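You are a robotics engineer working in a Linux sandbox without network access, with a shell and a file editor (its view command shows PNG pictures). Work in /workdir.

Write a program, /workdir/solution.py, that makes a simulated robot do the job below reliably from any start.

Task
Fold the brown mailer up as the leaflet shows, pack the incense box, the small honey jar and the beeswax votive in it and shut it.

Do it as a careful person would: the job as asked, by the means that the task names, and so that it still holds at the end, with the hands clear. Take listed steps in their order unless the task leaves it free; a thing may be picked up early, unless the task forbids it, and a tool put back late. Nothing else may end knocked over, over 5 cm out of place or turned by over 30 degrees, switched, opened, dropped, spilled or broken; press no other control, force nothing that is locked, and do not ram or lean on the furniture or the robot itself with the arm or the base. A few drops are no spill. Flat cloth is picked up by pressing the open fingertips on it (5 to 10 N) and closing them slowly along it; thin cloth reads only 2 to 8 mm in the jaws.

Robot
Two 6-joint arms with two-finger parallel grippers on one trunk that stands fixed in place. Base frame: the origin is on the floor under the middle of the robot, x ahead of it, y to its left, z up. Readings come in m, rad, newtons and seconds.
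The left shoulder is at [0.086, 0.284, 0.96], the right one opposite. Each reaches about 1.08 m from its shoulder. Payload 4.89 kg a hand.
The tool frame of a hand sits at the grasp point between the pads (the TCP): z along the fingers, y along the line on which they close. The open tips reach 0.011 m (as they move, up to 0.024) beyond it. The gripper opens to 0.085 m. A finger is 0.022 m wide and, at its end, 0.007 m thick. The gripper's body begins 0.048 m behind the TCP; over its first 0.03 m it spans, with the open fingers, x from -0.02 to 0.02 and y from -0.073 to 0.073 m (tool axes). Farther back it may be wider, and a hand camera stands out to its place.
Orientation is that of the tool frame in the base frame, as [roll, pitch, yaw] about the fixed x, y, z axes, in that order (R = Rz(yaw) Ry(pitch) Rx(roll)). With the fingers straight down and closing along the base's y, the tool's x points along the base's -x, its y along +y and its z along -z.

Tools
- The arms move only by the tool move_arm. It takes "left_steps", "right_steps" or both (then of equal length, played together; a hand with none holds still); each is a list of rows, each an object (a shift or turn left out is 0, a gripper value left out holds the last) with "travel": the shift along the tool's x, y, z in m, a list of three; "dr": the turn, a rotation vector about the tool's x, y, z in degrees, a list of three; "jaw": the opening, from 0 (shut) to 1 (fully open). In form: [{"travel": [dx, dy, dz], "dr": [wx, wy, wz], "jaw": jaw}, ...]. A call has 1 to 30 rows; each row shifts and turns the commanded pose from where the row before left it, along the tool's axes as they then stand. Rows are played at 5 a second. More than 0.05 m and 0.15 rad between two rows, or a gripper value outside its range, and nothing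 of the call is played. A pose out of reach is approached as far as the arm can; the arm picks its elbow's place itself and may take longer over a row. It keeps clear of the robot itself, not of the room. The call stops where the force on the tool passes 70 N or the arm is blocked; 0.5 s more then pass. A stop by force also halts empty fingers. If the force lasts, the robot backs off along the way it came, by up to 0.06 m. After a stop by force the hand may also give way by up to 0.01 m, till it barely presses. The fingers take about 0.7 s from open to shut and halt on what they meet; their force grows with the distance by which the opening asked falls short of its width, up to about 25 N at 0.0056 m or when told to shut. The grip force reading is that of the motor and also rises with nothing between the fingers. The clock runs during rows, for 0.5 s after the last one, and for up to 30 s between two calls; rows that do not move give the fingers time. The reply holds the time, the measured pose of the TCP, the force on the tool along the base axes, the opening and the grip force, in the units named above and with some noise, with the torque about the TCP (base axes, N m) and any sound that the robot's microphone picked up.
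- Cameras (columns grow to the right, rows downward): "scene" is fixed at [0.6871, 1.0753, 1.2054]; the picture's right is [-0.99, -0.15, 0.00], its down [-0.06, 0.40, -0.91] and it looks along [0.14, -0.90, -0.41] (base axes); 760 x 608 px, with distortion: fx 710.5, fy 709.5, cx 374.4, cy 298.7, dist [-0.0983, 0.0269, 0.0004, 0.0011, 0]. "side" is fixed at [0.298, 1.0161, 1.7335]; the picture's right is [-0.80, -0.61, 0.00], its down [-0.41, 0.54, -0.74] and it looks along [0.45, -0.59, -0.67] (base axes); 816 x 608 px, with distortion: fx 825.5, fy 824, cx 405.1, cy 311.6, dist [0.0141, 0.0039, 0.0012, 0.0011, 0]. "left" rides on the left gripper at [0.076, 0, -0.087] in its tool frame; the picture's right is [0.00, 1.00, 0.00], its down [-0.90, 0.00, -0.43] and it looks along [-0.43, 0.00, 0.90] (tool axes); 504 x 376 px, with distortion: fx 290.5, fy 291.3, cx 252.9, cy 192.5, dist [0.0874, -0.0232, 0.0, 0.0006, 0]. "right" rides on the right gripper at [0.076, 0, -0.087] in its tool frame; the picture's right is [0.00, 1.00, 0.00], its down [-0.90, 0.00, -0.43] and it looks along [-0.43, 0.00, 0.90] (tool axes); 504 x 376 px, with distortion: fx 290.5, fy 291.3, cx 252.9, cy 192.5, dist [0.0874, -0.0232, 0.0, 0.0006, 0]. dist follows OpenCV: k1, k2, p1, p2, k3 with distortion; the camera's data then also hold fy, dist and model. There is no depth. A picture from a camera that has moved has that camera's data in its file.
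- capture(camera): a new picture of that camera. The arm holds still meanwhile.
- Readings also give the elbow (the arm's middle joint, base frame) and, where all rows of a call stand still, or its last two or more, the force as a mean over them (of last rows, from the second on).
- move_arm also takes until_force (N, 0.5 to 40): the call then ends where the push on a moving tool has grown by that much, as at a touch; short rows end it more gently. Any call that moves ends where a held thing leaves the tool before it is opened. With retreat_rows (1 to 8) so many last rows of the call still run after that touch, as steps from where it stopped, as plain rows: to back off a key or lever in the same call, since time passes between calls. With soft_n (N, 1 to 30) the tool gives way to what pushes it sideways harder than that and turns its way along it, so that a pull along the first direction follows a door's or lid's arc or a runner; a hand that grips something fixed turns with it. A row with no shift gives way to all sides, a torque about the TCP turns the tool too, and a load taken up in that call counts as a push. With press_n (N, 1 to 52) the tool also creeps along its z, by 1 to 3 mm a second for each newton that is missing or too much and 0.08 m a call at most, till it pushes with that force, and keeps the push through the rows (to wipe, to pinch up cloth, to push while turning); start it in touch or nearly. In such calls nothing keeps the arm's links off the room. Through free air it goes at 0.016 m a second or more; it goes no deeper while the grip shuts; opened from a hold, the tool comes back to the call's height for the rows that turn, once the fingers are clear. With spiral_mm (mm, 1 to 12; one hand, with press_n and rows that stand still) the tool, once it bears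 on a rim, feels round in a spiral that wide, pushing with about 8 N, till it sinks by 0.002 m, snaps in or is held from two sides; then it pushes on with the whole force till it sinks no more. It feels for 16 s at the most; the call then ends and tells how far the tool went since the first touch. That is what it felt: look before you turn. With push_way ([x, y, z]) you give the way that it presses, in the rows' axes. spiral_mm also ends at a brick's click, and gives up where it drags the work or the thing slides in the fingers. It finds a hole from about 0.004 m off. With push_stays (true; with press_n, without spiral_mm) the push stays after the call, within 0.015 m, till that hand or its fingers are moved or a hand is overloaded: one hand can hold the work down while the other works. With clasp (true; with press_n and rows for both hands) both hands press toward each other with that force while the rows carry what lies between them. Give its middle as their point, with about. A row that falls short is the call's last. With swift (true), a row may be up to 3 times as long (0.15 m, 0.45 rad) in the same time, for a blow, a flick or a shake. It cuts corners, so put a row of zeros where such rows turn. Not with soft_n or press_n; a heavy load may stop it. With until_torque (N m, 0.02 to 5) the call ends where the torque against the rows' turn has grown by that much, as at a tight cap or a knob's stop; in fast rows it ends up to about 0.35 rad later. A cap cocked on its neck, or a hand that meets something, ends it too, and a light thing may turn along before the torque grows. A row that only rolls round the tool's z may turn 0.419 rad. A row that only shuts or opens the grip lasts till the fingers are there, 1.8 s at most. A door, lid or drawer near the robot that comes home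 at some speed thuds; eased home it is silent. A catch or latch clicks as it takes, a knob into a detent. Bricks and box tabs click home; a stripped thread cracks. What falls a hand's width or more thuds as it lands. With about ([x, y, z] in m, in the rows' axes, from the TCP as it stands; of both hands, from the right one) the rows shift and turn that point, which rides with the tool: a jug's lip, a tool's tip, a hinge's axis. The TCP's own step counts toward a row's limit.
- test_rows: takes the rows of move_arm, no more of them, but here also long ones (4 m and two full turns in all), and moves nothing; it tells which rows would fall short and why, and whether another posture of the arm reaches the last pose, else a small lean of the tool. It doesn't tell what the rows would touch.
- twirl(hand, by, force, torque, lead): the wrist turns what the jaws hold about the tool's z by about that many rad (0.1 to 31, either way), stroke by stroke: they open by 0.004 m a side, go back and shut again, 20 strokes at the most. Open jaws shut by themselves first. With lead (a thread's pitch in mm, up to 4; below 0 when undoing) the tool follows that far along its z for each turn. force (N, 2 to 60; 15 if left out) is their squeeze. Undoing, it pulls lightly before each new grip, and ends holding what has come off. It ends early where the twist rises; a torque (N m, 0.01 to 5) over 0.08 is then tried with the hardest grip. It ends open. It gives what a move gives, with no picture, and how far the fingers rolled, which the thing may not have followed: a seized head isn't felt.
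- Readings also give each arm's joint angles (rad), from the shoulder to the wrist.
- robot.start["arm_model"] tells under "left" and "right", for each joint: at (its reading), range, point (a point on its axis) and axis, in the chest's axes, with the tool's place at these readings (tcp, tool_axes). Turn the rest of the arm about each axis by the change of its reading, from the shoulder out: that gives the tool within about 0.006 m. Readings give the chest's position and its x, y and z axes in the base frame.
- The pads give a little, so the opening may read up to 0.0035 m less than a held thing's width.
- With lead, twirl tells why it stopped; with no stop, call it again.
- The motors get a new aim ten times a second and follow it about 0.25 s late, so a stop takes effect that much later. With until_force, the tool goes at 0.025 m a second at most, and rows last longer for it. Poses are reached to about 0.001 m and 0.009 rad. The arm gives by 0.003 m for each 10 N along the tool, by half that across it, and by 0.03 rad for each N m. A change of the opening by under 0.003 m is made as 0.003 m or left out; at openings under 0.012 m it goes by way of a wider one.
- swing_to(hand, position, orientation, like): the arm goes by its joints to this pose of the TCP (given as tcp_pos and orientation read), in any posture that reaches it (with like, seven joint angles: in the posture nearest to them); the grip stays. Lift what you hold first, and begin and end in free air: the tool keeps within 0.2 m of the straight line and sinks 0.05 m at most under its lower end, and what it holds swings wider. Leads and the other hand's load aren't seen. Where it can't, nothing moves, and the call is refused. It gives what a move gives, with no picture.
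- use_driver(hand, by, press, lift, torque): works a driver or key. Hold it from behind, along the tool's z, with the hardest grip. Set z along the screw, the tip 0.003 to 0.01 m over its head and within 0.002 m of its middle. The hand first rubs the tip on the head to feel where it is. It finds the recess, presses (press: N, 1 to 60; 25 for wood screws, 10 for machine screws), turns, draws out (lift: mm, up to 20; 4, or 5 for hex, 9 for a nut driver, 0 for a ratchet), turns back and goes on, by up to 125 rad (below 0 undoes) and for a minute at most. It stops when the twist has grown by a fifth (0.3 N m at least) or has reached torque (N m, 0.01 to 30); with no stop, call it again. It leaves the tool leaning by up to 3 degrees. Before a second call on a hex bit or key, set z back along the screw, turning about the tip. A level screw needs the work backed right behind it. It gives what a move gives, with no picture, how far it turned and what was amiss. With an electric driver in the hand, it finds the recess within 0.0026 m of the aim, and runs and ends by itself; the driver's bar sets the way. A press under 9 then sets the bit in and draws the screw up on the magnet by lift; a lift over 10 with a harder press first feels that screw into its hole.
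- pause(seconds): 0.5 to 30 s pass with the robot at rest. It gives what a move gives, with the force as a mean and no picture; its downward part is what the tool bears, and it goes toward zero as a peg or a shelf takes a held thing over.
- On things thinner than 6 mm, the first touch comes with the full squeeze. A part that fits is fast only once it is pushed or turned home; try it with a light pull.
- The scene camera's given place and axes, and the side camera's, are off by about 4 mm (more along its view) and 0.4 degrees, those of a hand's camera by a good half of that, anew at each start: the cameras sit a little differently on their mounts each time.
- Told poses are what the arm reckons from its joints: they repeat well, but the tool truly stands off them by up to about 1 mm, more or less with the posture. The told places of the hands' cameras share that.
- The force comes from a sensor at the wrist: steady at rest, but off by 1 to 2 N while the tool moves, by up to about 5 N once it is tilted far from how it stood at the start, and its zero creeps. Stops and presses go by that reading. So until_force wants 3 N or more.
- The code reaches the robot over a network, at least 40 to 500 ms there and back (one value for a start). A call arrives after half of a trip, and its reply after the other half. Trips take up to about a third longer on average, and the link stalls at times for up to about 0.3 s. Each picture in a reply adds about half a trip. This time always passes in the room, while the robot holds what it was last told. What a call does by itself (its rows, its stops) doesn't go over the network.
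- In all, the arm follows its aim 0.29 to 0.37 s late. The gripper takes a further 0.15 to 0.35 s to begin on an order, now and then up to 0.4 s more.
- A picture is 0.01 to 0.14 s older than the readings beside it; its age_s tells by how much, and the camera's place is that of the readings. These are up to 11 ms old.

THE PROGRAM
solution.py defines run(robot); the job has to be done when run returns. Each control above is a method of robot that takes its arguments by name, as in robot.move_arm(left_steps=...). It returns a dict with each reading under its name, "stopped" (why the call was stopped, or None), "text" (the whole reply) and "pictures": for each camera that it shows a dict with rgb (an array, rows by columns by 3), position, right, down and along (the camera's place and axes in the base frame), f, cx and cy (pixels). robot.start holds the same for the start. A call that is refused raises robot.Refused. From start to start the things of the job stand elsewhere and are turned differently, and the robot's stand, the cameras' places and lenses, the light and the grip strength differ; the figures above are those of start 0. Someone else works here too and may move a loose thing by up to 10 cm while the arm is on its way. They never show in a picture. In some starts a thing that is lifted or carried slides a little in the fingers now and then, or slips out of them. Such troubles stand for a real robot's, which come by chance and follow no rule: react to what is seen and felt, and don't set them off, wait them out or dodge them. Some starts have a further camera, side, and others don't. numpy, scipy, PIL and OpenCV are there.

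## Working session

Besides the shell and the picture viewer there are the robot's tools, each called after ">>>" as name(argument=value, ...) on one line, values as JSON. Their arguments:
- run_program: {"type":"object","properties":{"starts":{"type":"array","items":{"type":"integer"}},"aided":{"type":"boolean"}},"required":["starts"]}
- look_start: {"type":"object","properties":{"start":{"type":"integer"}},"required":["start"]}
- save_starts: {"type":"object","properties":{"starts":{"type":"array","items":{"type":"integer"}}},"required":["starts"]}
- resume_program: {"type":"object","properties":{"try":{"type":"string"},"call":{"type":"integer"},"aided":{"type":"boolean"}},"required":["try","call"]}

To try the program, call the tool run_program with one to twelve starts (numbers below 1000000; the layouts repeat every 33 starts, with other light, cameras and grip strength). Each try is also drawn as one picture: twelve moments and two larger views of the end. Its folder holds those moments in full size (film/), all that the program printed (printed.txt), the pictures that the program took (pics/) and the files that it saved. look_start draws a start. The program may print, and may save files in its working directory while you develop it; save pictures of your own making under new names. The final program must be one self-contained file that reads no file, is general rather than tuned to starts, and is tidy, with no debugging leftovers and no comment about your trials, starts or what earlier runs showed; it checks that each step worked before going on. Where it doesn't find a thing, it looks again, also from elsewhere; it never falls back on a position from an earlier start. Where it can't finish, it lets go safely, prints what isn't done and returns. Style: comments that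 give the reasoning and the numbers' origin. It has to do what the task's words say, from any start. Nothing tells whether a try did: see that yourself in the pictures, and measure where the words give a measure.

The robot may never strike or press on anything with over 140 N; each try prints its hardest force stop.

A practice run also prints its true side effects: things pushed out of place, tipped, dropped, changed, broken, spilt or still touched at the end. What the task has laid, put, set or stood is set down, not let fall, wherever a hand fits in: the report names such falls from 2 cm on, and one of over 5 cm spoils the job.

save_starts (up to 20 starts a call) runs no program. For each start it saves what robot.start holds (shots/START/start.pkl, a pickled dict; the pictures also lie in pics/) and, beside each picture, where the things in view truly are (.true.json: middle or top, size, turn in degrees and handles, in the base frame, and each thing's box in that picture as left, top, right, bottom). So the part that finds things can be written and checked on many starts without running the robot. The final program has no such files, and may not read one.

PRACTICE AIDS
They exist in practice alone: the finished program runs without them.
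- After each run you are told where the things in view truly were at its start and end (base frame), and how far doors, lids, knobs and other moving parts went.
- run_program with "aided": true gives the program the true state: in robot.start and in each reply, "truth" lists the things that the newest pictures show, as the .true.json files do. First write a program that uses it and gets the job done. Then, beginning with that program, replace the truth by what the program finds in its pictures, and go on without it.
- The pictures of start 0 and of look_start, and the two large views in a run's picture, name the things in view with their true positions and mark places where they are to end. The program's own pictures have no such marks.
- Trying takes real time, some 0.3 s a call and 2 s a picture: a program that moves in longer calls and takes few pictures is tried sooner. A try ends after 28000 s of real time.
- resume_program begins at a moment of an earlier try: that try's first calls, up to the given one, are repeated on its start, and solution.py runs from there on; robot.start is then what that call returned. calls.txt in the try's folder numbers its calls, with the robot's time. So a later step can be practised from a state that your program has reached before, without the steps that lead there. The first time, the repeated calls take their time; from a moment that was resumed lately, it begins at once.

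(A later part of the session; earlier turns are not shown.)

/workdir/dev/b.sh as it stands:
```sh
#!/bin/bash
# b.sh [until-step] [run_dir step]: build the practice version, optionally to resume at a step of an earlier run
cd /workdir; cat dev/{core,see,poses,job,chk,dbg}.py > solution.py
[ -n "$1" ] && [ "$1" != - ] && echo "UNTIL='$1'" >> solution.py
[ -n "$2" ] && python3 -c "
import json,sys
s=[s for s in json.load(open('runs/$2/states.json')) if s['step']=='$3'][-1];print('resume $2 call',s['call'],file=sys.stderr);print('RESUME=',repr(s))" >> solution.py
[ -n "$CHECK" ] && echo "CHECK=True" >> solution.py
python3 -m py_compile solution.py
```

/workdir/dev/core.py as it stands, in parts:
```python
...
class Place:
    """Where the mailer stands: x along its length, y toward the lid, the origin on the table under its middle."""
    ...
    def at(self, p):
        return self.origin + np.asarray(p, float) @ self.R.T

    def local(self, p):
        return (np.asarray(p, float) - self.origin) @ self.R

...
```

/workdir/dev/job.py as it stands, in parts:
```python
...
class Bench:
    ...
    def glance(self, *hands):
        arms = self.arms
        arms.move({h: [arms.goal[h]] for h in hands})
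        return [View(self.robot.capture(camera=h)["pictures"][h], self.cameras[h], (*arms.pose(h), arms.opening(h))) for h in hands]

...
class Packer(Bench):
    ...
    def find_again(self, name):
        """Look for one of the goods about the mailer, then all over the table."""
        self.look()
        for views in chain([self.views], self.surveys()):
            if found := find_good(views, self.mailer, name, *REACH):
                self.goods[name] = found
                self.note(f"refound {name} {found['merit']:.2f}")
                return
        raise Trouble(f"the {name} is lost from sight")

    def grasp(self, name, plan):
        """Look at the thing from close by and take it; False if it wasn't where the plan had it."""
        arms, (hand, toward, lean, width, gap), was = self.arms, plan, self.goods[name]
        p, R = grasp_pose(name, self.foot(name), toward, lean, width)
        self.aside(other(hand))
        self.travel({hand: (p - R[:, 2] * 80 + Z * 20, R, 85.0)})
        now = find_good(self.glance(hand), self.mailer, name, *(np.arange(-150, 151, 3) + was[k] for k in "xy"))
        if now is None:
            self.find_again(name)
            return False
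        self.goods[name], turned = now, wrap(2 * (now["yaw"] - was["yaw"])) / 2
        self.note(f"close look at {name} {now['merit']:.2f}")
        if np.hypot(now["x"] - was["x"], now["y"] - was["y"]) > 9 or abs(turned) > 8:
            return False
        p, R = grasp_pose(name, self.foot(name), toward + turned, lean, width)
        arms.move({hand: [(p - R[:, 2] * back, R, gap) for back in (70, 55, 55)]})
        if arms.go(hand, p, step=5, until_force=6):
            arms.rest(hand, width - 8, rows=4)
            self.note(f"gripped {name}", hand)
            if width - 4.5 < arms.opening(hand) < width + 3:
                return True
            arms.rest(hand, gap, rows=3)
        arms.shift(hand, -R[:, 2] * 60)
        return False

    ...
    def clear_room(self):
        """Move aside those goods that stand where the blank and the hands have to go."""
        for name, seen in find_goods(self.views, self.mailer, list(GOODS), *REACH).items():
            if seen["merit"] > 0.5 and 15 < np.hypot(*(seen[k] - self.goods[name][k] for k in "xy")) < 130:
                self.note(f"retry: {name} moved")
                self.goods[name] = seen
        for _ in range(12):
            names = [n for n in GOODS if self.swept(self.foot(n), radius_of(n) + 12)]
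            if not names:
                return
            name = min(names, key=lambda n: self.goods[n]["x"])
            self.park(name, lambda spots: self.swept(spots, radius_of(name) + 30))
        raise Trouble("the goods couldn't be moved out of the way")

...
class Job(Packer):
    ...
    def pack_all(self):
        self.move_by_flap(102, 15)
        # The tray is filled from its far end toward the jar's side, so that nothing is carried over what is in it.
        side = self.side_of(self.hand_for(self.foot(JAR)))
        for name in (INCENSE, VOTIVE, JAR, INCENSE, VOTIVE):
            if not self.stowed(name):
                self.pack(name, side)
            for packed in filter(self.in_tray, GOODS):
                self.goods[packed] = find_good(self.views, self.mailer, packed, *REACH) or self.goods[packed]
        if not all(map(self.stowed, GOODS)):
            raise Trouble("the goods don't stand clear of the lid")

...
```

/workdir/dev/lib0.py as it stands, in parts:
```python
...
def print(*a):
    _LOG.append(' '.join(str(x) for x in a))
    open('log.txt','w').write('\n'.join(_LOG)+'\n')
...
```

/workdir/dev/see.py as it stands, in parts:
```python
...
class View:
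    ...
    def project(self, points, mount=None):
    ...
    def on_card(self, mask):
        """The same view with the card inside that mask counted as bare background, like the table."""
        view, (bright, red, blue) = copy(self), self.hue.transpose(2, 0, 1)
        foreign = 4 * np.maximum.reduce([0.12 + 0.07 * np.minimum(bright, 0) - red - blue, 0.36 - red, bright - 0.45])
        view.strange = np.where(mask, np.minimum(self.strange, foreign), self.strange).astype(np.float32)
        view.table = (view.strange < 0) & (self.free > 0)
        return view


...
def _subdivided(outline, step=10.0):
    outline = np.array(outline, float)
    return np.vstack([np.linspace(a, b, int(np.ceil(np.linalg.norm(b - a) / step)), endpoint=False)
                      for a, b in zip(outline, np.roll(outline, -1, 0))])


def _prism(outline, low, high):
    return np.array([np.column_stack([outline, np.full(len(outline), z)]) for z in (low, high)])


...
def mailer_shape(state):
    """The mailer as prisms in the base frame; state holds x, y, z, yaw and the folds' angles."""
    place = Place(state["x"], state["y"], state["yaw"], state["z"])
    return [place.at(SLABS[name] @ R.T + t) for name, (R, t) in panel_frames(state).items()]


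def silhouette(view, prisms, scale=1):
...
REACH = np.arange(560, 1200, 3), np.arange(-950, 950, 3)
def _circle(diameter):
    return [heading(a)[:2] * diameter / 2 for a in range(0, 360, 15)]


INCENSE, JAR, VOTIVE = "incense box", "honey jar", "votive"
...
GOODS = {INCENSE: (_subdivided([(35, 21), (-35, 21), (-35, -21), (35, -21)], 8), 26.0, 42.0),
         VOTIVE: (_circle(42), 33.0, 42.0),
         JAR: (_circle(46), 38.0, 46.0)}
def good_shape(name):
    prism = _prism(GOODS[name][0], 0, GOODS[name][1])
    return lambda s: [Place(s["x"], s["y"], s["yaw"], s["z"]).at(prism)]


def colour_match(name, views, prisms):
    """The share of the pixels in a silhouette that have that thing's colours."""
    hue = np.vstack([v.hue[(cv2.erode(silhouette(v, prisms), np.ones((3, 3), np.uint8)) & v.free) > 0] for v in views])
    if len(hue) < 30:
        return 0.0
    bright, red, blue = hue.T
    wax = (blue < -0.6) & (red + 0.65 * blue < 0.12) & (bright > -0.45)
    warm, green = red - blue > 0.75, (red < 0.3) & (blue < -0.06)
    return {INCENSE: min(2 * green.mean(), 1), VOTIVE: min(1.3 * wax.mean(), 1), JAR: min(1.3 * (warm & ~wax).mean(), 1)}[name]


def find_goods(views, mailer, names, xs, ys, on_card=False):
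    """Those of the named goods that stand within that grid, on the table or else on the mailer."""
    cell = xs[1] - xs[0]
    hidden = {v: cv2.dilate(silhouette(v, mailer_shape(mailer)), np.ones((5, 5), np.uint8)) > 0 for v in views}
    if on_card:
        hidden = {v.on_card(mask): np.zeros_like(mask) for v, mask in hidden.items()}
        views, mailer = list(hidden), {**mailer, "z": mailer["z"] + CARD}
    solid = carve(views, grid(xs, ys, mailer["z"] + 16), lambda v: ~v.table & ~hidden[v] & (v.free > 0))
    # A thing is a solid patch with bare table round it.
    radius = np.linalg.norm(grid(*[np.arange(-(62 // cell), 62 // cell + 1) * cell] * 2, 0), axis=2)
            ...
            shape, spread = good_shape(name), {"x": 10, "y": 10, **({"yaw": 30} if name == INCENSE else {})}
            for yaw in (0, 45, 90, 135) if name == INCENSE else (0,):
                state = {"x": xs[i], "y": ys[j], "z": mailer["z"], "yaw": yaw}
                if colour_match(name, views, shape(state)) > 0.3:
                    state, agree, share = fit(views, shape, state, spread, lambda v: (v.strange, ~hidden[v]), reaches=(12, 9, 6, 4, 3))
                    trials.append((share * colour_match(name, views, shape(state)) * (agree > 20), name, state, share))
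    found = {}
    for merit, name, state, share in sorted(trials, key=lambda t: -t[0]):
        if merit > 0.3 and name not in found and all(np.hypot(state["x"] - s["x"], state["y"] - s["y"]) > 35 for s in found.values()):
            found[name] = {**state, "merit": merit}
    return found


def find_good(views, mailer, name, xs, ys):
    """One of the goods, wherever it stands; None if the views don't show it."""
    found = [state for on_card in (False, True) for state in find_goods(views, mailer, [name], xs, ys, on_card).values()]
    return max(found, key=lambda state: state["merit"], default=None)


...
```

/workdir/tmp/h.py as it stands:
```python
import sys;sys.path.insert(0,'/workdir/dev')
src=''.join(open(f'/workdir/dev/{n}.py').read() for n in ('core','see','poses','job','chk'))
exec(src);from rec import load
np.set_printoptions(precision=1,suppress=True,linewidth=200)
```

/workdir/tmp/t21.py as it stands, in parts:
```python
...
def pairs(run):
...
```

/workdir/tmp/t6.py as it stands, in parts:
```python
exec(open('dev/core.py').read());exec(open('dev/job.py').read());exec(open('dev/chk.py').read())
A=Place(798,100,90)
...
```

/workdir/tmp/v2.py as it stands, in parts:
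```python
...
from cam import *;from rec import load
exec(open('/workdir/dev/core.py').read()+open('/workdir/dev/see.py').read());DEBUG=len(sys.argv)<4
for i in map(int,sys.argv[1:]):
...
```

```bash
cd /workdir && cat > tmp/t25.py <<'E'
exec(open('/workdir/tmp/t21.py').read().split("if __name__")[0])
ims=[]
for s in(34,44,47,50,53,56,62):
    for n,views,T,M in pairs(f'042_start{s}'):
        if not('left inner wall' in M) or 'right lid wing' in M:continue
        m=T['brown mailer'];P=Place(m['centre'][0]*1000,m['centre'][1]*1000,m['yaw'])
        out=''
        for g in GOODS:
            t=[t for k,t in T.items() if g in k][0];c=np.array(t['centre'])*1000;l=P.local(c)
            inside=abs(l[0])<100 and abs(l[1])<50
            f=find_good(views,M,g,*REACH)
            if f and np.hypot(f['x']-c[0],f['y']-c[1])>5: out+=f" FALSE {g[:3]} {P.local([f['x'],f['y'],0])} m{f['merit']:.2f}"
            if not f: out+=f" none {g[:3]} {l.round()}"
            if g==JAR and inside:
                st=dict(x=c[0],y=c[1],z=743,yaw=0);out+=f" jar colour {colour_match(g,views,good_shape(g)(st)):.2f} merit {f['merit']:.2f}"
                if 'left lid wing' not in M:
                  for v in views:
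                    cc=v.project(np.array([[M['x'],M['y'],770]]))[0].astype(int);ims.append(cv2.resize(v.rgb[cc[1]-50:cc[1]+50,cc[0]-90:cc[0]+90,::-1],None,fx=2,fy=2))
        if out:print(s,n,out)
ims=ims[:12];cv2.imwrite('tmp/a.png',np.vstack([np.hstack(ims[i:i+4]) for i in (0,4,8)]))
E
python3 tmp/t25.py
```

```text
34 221  none vot [-469.  189.   16.]
34 230  none vot [-464.  117.   16.]
34 249  none vot [-460.  116.   16.]
34 281  jar colour 1.00 merit 0.57
34 295  jar colour 1.00 merit 0.52
44 212  none vot [-456.  258.   16.] none hon [-442.  149.   19.]
44 221  FALSE inc [ 274.  258. -740.] m1.00 none vot [-451.  190.   16.] none hon [-439.   81.   19.]
44 240  none vot [-448.  190.   16.] none hon [-436.   81.   19.]
44 256  none hon [-436.   80.   19.]
44 272  jar colour 0.98 merit 0.52
44 286  jar colour 0.96 merit 0.52
47 177  none vot [-465.  167.   16.] none hon [-588.  112.   19.]
47 186  none vot [-454.   93.   16.] none hon [-578.   40.   19.]
47 205  none vot [-451.   93.   16.] none hon [-575.   40.   19.]
47 221  none hon [-575.   40.   19.]
47 237  jar colour 0.98 merit 0.49
47 251  jar colour 0.97 merit 0.54
50 235  none hon [-286.  357.   19.]
50 251  none hon [-286.  357.   19.]
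50 287  jar colour 0.79 merit 0.51
50 301  jar colour 0.77 merit 0.43
53 212  none vot [-390.  148.   16.] FALSE hon [-392.4  148.3 -740. ] m0.58
53 272  jar colour 0.95 merit 0.44
53 286  jar colour 0.94 merit 0.48
56 185  none vot [-528.  120.   16.] none hon [-535.  259.   19.]
56 194  none vot [-528.   51.   16.] none hon [-532.  190.   19.]
56 213  none vot [-525.   51.   16.] none hon [-529.  190.   19.]
56 229  none hon [-529.  190.   19.]
56 245  jar colour 1.00 merit 0.47
56 259  jar colour 1.00 merit 0.51
62 333  jar colour 1.00 merit 0.51
62 347  jar colour 1.00 merit 0.53
```

View /workdir/tmp/a.png

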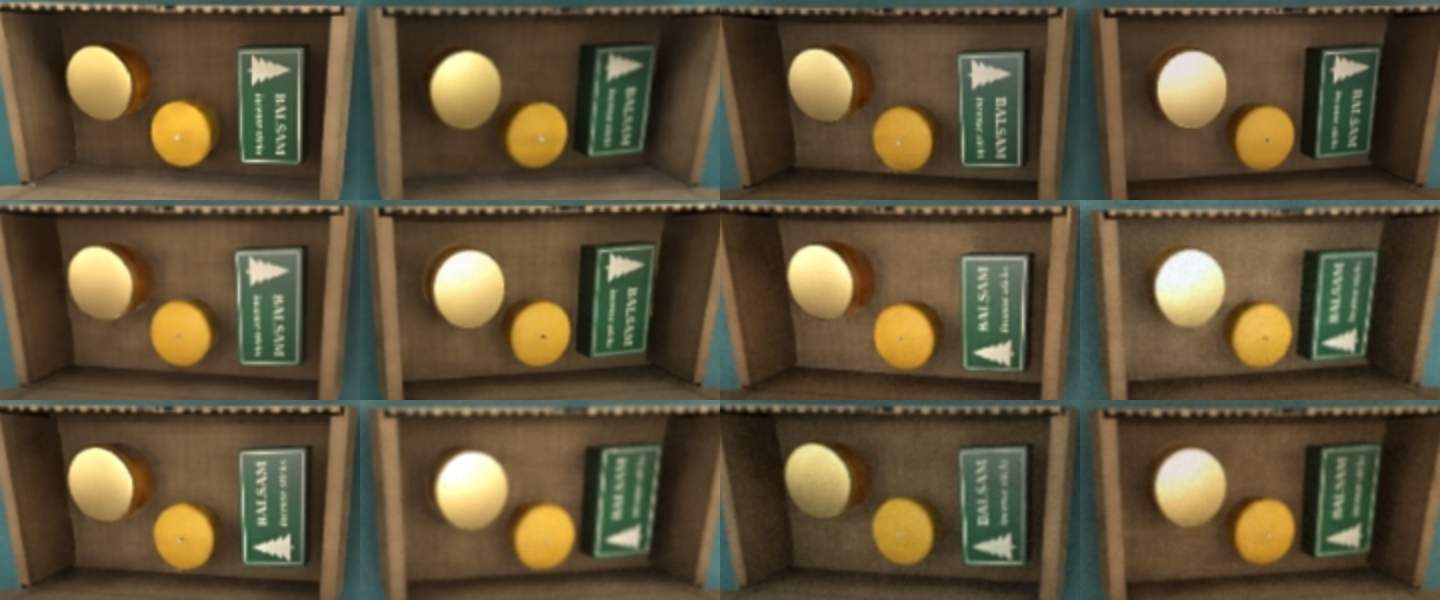

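```bash
cd /workdir && cat > tmp/t26.py <<'E'
exec(open('/workdir/tmp/t21.py').read().split("if __name__")[0])
ims=[]
for s in(34,50,53,56):
    for n,views,T,M in pairs(f'042_start{s}'):
        if 'left lid wing' in M:break
    for v in views:
        w=v.on_card(cv2.dilate(silhouette(v, mailer_shape(M)), np.ones((5, 5), np.uint8)) > 0)
        cc=v.project(np.array([[M['x'],M['y'],770]]))[0].astype(int);sl=np.s_[cc[1]-50:cc[1]+50,cc[0]-90:cc[0]+90]
        o=v.rgb[:,:,::-1].copy();o[w.table]=o[w.table]//3
        ims.append(cv2.resize(o[sl],None,fx=2,fy=2,interpolation=0))
        t=[t for k,t in T.items() if JAR in k][0];c=np.array(t['centre'])*1000
        if v is views[0]:
            p=v.project(np.array([c+[0,-21,-8]]))[0].round().astype(int);print(s,'body',v.hue[p[1],p[0]-4:p[0]+8].round(2).tolist())
cv2.imwrite('tmp/a.png',np.vstack([np.hstack(ims[i:i+4]) for i in (0,4)]))
E
python3 tmp/t26.py | sed 's/\([0-9]\.[0-9][0-9]\)[0-9]*/\1/g'
```

```text
34 body [[0.46, 0.58, -0.47], [0.46, 0.58, -0.47], [0.46, 0.58, -0.49], [0.46, 0.58, -0.49], [0.46, 0.58, -0.49], [0.46, 0.58, -0.49], [0.46, 0.58, -0.49], [0.46, 0.58, -0.49], [0.46, 0.58, -0.49], [0.46, 0.58, -0.49], [0.46, 0.58, -0.49], [0.46, 0.58, -0.49]]
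50 body [[0.62, 0.49, -0.37], [0.62, 0.47, -0.37], [0.62, 0.47, -0.38], [0.62, 0.46, -0.38], [0.62, 0.46, -0.38], [0.62, 0.47, -0.40], [0.62, 0.47, -0.40], [0.62, 0.46, -0.40], [0.62, 0.46, -0.40], [0.61, 0.47, -0.40], [0.61, 0.47, -0.40], [0.62, 0.46, -0.38]]
53 body [[0.54, 0.50, -0.43], [0.54, 0.50, -0.44], [0.54, 0.50, -0.44], [0.52, 0.5, -0.44], [0.51, 0.5, -0.44], [0.51, 0.50, -0.44], [0.51, 0.50, -0.44], [0.51, 0.50, -0.44], [0.50, 0.50, -0.44], [0.50, 0.50, -0.46], [0.51, 0.5, -0.46], [0.51, 0.50, -0.44]]
56 body [[0.52, 0.54, -0.46], [0.52, 0.54, -0.46], [0.51, 0.54, -0.46], [0.50, 0.52, -0.46], [0.50, 0.52, -0.46], [0.51, 0.54, -0.46], [0.52, 0.52, -0.46], [0.51, 0.52, -0.46], [0.51, 0.52, -0.47], [0.52, 0.52, -0.47], [0.54, 0.52, -0.49], [0.55, 0.52, -0.49]]
```

View /workdir/tmp/a.png

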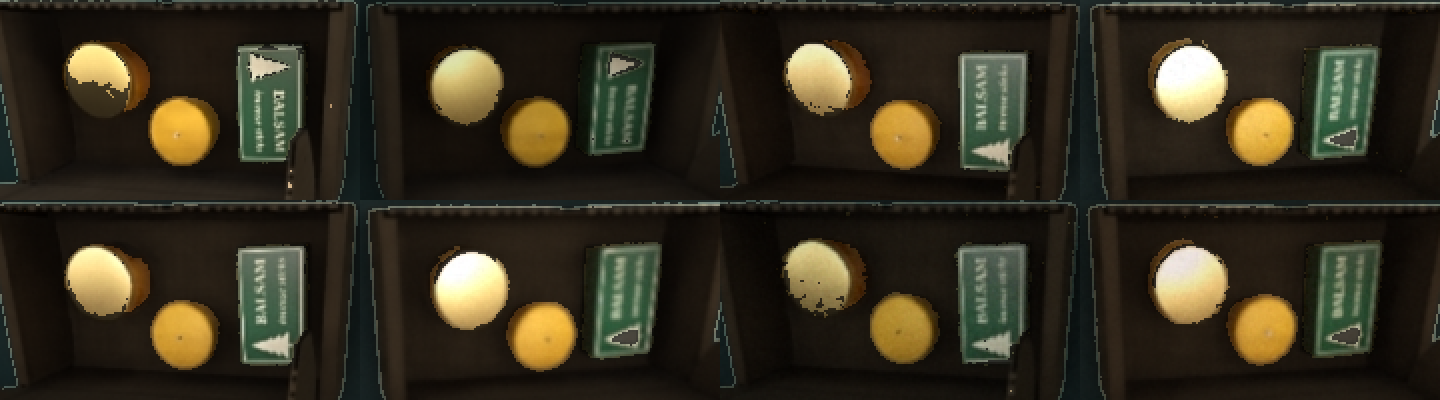

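```bash
cd /workdir && cat > tmp/t27.py <<'E'
exec(open('/workdir/tmp/t21.py').read().split("if __name__")[0])
np.set_printoptions(precision=2)
for s in(34,44,47,50,53,56,62):
    for n,views,T,M in pairs(f'042_start{s}'):
        if 'left lid wing' in M:break
    for v in views:
        used=np.zeros(v.free.shape,np.uint8)
        for g in GOODS:
            t=[t for k,t in T.items() if g in k][0];st=dict(x=t['centre'][0]*1000,y=t['centre'][1]*1000,z=743,yaw=t['yaw'])
            m=silhouette(v,good_shape(g)(st));used|=cv2.dilate(m,np.ones((7,7),np.uint8))
        lid=silhouette(v,[Place(st['x'],st['y'],0,743).at(_prism(_circle(34),37,38))])>0
        P=Place(M['x'],M['y'],M['yaw'],M['z'])
        tray=silhouette(v,[P.at(_prism(_subdivided([(95,48),(-95,48),(-95,-48),(95,-48)]),3,55))])>0
        f=lambda h:' '.join(str(np.percentile(x,[2,50,98])) for x in(h[:,0],h[:,1],h[:,1]+h[:,2]))
        print(s,'card',f(v.hue[tray&(used==0)&(v.free>0)]),' lid',f(v.hue[lid]))
E
python3 tmp/t27.py
```

```text
34 card [-1.27 -0.62  0.38] [0.58 0.68 0.78] [0.29 0.35 0.44]  lid [0.06 0.43 0.72] [0.49 0.6  0.65] [0.03 0.11 0.15]
34 card [-1.34 -0.63  0.32] [0.61 0.68 0.75] [0.29 0.35 0.43]  lid [0.01 0.59 0.97] [0.41 0.57 0.65] [0.04 0.07 0.11]
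44 card [-1.33 -0.62  0.28] [0.54 0.62 0.75] [0.2  0.27 0.35]  lid [0.09 0.59 0.88] [0.42 0.51 0.59] [0.07 0.1  0.13]
44 card [-1.55 -0.48  0.24] [0.53 0.59 0.7 ] [0.21 0.25 0.32]  lid [0.37 0.84 0.96] [0.32 0.37 0.53] [0.07 0.1  0.32]
47 card [-1.34 -0.64  0.27] [0.55 0.61 0.74] [0.19 0.26 0.33]  lid [0.01 0.5  0.79] [0.37 0.51 0.58] [0.03 0.06 0.1 ]
47 card [-1.43 -0.5   0.28] [0.54 0.6  0.67] [0.18 0.25 0.32]  lid [0.31 0.75 0.88] [0.32 0.39 0.56] [0.05 0.07 0.36]
50 card [-1.39 -0.56  0.29] [0.51 0.6  0.74] [0.16 0.25 0.35]  lid [0.07 0.56 0.83] [0.33 0.49 0.58] [0.06 0.08 0.12]
50 card [-1.49 -0.37  0.25] [0.48 0.56 0.67] [0.15 0.23 0.33]  lid [0.42 0.68 0.84] [0.3  0.33 0.5 ] [0.05 0.19 0.34]
53 card [-1.37 -0.66  0.28] [0.54 0.61 0.74] [0.19 0.25 0.34]  lid [0.   0.48 0.78] [0.37 0.52 0.59] [0.05 0.07 0.11]
53 card [-1.52 -0.56  0.25] [0.53 0.58 0.67] [0.18 0.24 0.34]  lid [0.22 0.69 0.84] [0.31 0.34 0.55] [-0.01  0.05  0.33]
56 card [-1.41 -0.67  0.24] [0.55 0.63 0.79] [0.15 0.26 0.37]  lid [-0.07  0.47  0.81] [0.48 0.54 0.6 ] [0.04 0.09 0.13]
56 card [-1.54 -0.55  0.27] [0.54 0.6  0.68] [0.15 0.24 0.34]  lid [0.27 0.76 0.89] [0.32 0.37 0.55] [0.04 0.08 0.36]
62 card [-1.41 -0.61  0.27] [0.55 0.63 0.75] [0.16 0.24 0.36]  lid [0.08 0.51 0.78] [0.43 0.53 0.6 ] [0.02 0.04 0.09]
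62 card [-1.42 -0.55  0.24] [0.53 0.59 0.64] [0.14 0.23 0.35]  lid [0.24 0.69 0.78] [0.33 0.38 0.57] [-0.01  0.03  0.35]
```

```bash
cd /workdir && python3 - <<'E'
s=open('dev/see.py').read()
s=s.replace('''        foreign = 4 * np.maximum.reduce([0.12 + 0.07 * np.minimum(bright, 0) - red - blue, 0.36 - red, bright - 0.45])
''','''        usual = np.median(np.append((red + blue)[mask & self.card], 0.25))
        foreign = 4 * np.maximum.reduce([usual - 0.11 + 0.07 * np.minimum(bright, 0) - red - blue, 0.36 - red, bright - 0.45])
''')
s=s.replace('''def find_good(views, mailer, name, xs, ys):
    """One of the goods, wherever it stands; None if the views don't show it."""
    found = [state for on_card in (False, True) for state in find_goods(views, mailer, [name], xs, ys, on_card).values()]
''','''def find_good(views, mailer, name, goods, xs, ys):
    """One of the goods, wherever it stands; None if the views don't show it."""
    others = [state for n, state in goods.items() if n != name]
    found = [state for on_card in (False, True) for state in find_goods(views, mailer, [name], xs, ys, on_card, others).values()]
''')
s=s.replace('''def find_goods(views, mailer, names, xs, ys, on_card=False):
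    """Those of the named goods that stand within that grid, on the table or else on the mailer."""''','''def find_goods(views, mailer, names, xs, ys, on_card=False, others=()):
    """Those of the named goods that stand within that grid, on the table or else on the mailer, but not where `others` do."""''')
s=s.replace('''all(np.hypot(state["x"] - s["x"], state["y"] - s["y"]) > 35 for s in found.values()):''','''all(apart(state, s) > 25 for s in (*found.values(), *others)):''')
s=s.replace('''def colour_match(''','''def apart(a, b):
    return np.hypot(a["x"] - b["x"], a["y"] - b["y"])


def colour_match(''')
open('dev/see.py','w').write(s)
s=open('dev/job.py').read()
s=s.replace("find_good(views, self.mailer, name, *REACH)","find_good(views, self.mailer, name, self.goods, *REACH)")
s=s.replace("find_good(self.glance(hand), self.mailer, name, *(","find_good(self.glance(hand), self.mailer, name, self.goods, *(")
s=s.replace("find_good(self.views, self.mailer, packed, *REACH)","find_good(self.views, self.mailer, packed, self.goods, *REACH)")
s=s.replace('''np.hypot(now["x"] - was["x"], now["y"] - was["y"]) > 9''','''apart(now, was) > 9''')
s=s.replace('''15 < np.hypot(*(seen[k] - self.goods[name][k] for k in "xy")) < 130''','''15 < apart(seen, self.goods[name]) < 130''')
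open('dev/job.py','w').write(s)
E
sed -i 's/find_good(views,M,g,\*REACH)/find_good(views,M,g,{h:dict(x=u["centre"][0]*1000,y=u["centre"][1]*1000) for h in GOODS for k,u in T.items() if h in k},*REACH)/' tmp/t24.py tmp/t25.py; python3 tmp/t24.py | grep hon | cut -c1-150;  python3 tmp/t25.py | grep FALSE
```

```text
34 281  inc err[ 1.3 -2.1] dyaw -1 m0.83 0.2s vot err[ 1.4 -2. ] dyaw 0 m0.61 0.1s hon err[ 1.1 -3.2] dyaw 0 m0.64 0.3s
34 295  inc err[ 0.5 -2.2] dyaw -0 m0.81 0.2s vot err[ 1.3 -1.9] dyaw 0 m0.61 0.1s hon err[ 0.2 -2.5] dyaw 0 m0.70 0.2s
44 272  inc err[0.3 0.6] dyaw -1 m0.78 0.2s vot err[0.  0.7] dyaw 0 m0.64 0.2s hon err[-0.3 -0.2] dyaw 0 m0.64 0.3s
44 286  inc err[0.9 1.4] dyaw 0 m0.78 0.2s vot err[-0.3  1.6] dyaw 0 m0.60 0.1s hon err[ 0.2 -0.4] dyaw 0 m0.66 0.3s
47 237  inc err[ 0.8 -2.3] dyaw -0 m0.77 0.2s vot err[ 0.4 -1.1] dyaw 0 m0.62 0.1s hon err[ 0.1 -1.1] dyaw 0 m0.56 0.3s
47 251  inc err[ 1.  -1.8] dyaw 0 m0.71 0.2s vot err[ 0.3 -1. ] dyaw 0 m0.64 0.1s hon err[ 0.8 -3.3] dyaw 0 m0.56 0.3s
50 287  inc err[-0.4  0.8] dyaw -0 m0.81 0.2s vot err[-0.9  0.7] dyaw 0 m0.63 0.1s hon err[-0.8 -0.1] dyaw 0 m0.58 0.2s
50 301  inc err[-0.6  1.5] dyaw -0 m0.76 0.2s vot err[-1.2  1.1] dyaw 0 m0.60 0.1s hon err[-0.3 -0.2] dyaw 0 m0.54 0.3s
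53 272  inc err[ 0.4 -0. ] dyaw 0 m0.76 0.3s vot err[-0.   0.9] dyaw 0 m0.63 0.2s hon err[ 0.4 -1.1] dyaw 0 m0.60 0.3s
53 286  inc err[ 0.4 -0. ] dyaw 1 m0.72 0.3s vot err[-0.4  0.9] dyaw 0 m0.60 0.2s hon err[-0.1 -1.4] dyaw 0 m0.56 0.3s
56 245  inc err[-0.6  0.4] dyaw -2 m0.67 0.3s vot err[-1.4  0. ] dyaw 0 m0.61 0.2s hon err[-0.3 -1.5] dyaw 0 m0.54 0.3s
56 259  inc err[-0.7  0.3] dyaw 0 m0.63 0.3s vot err[-0.1  0.9] dyaw 0 m0.53 0.2s hon err[-0.9 -1.5] dyaw 0 m0.60 0.4s
62 333  inc err[-0.7 -1.1] dyaw 0 m0.75 0.2s vot err[-0.7 -1.1] dyaw 0 m0.46 0.2s hon err[-1.3 -2. ] dyaw 0 m0.56 0.3s
62 347  inc err[-0.7 -1.6] dyaw -0 m0.70 0.3s vot err[-1.2 -1.4] dyaw 0 m0.52 0.2s hon err[-0.9 -2.6] dyaw 0 m0.55 0.3s
44 221  FALSE inc [ 274.  258. -740.] m1.00 none vot [-451.  190.   16.] none hon [-439.   81.   19.]
```

```bash
cd /workdir && dev/b.sh
```

```text
(no output)
```

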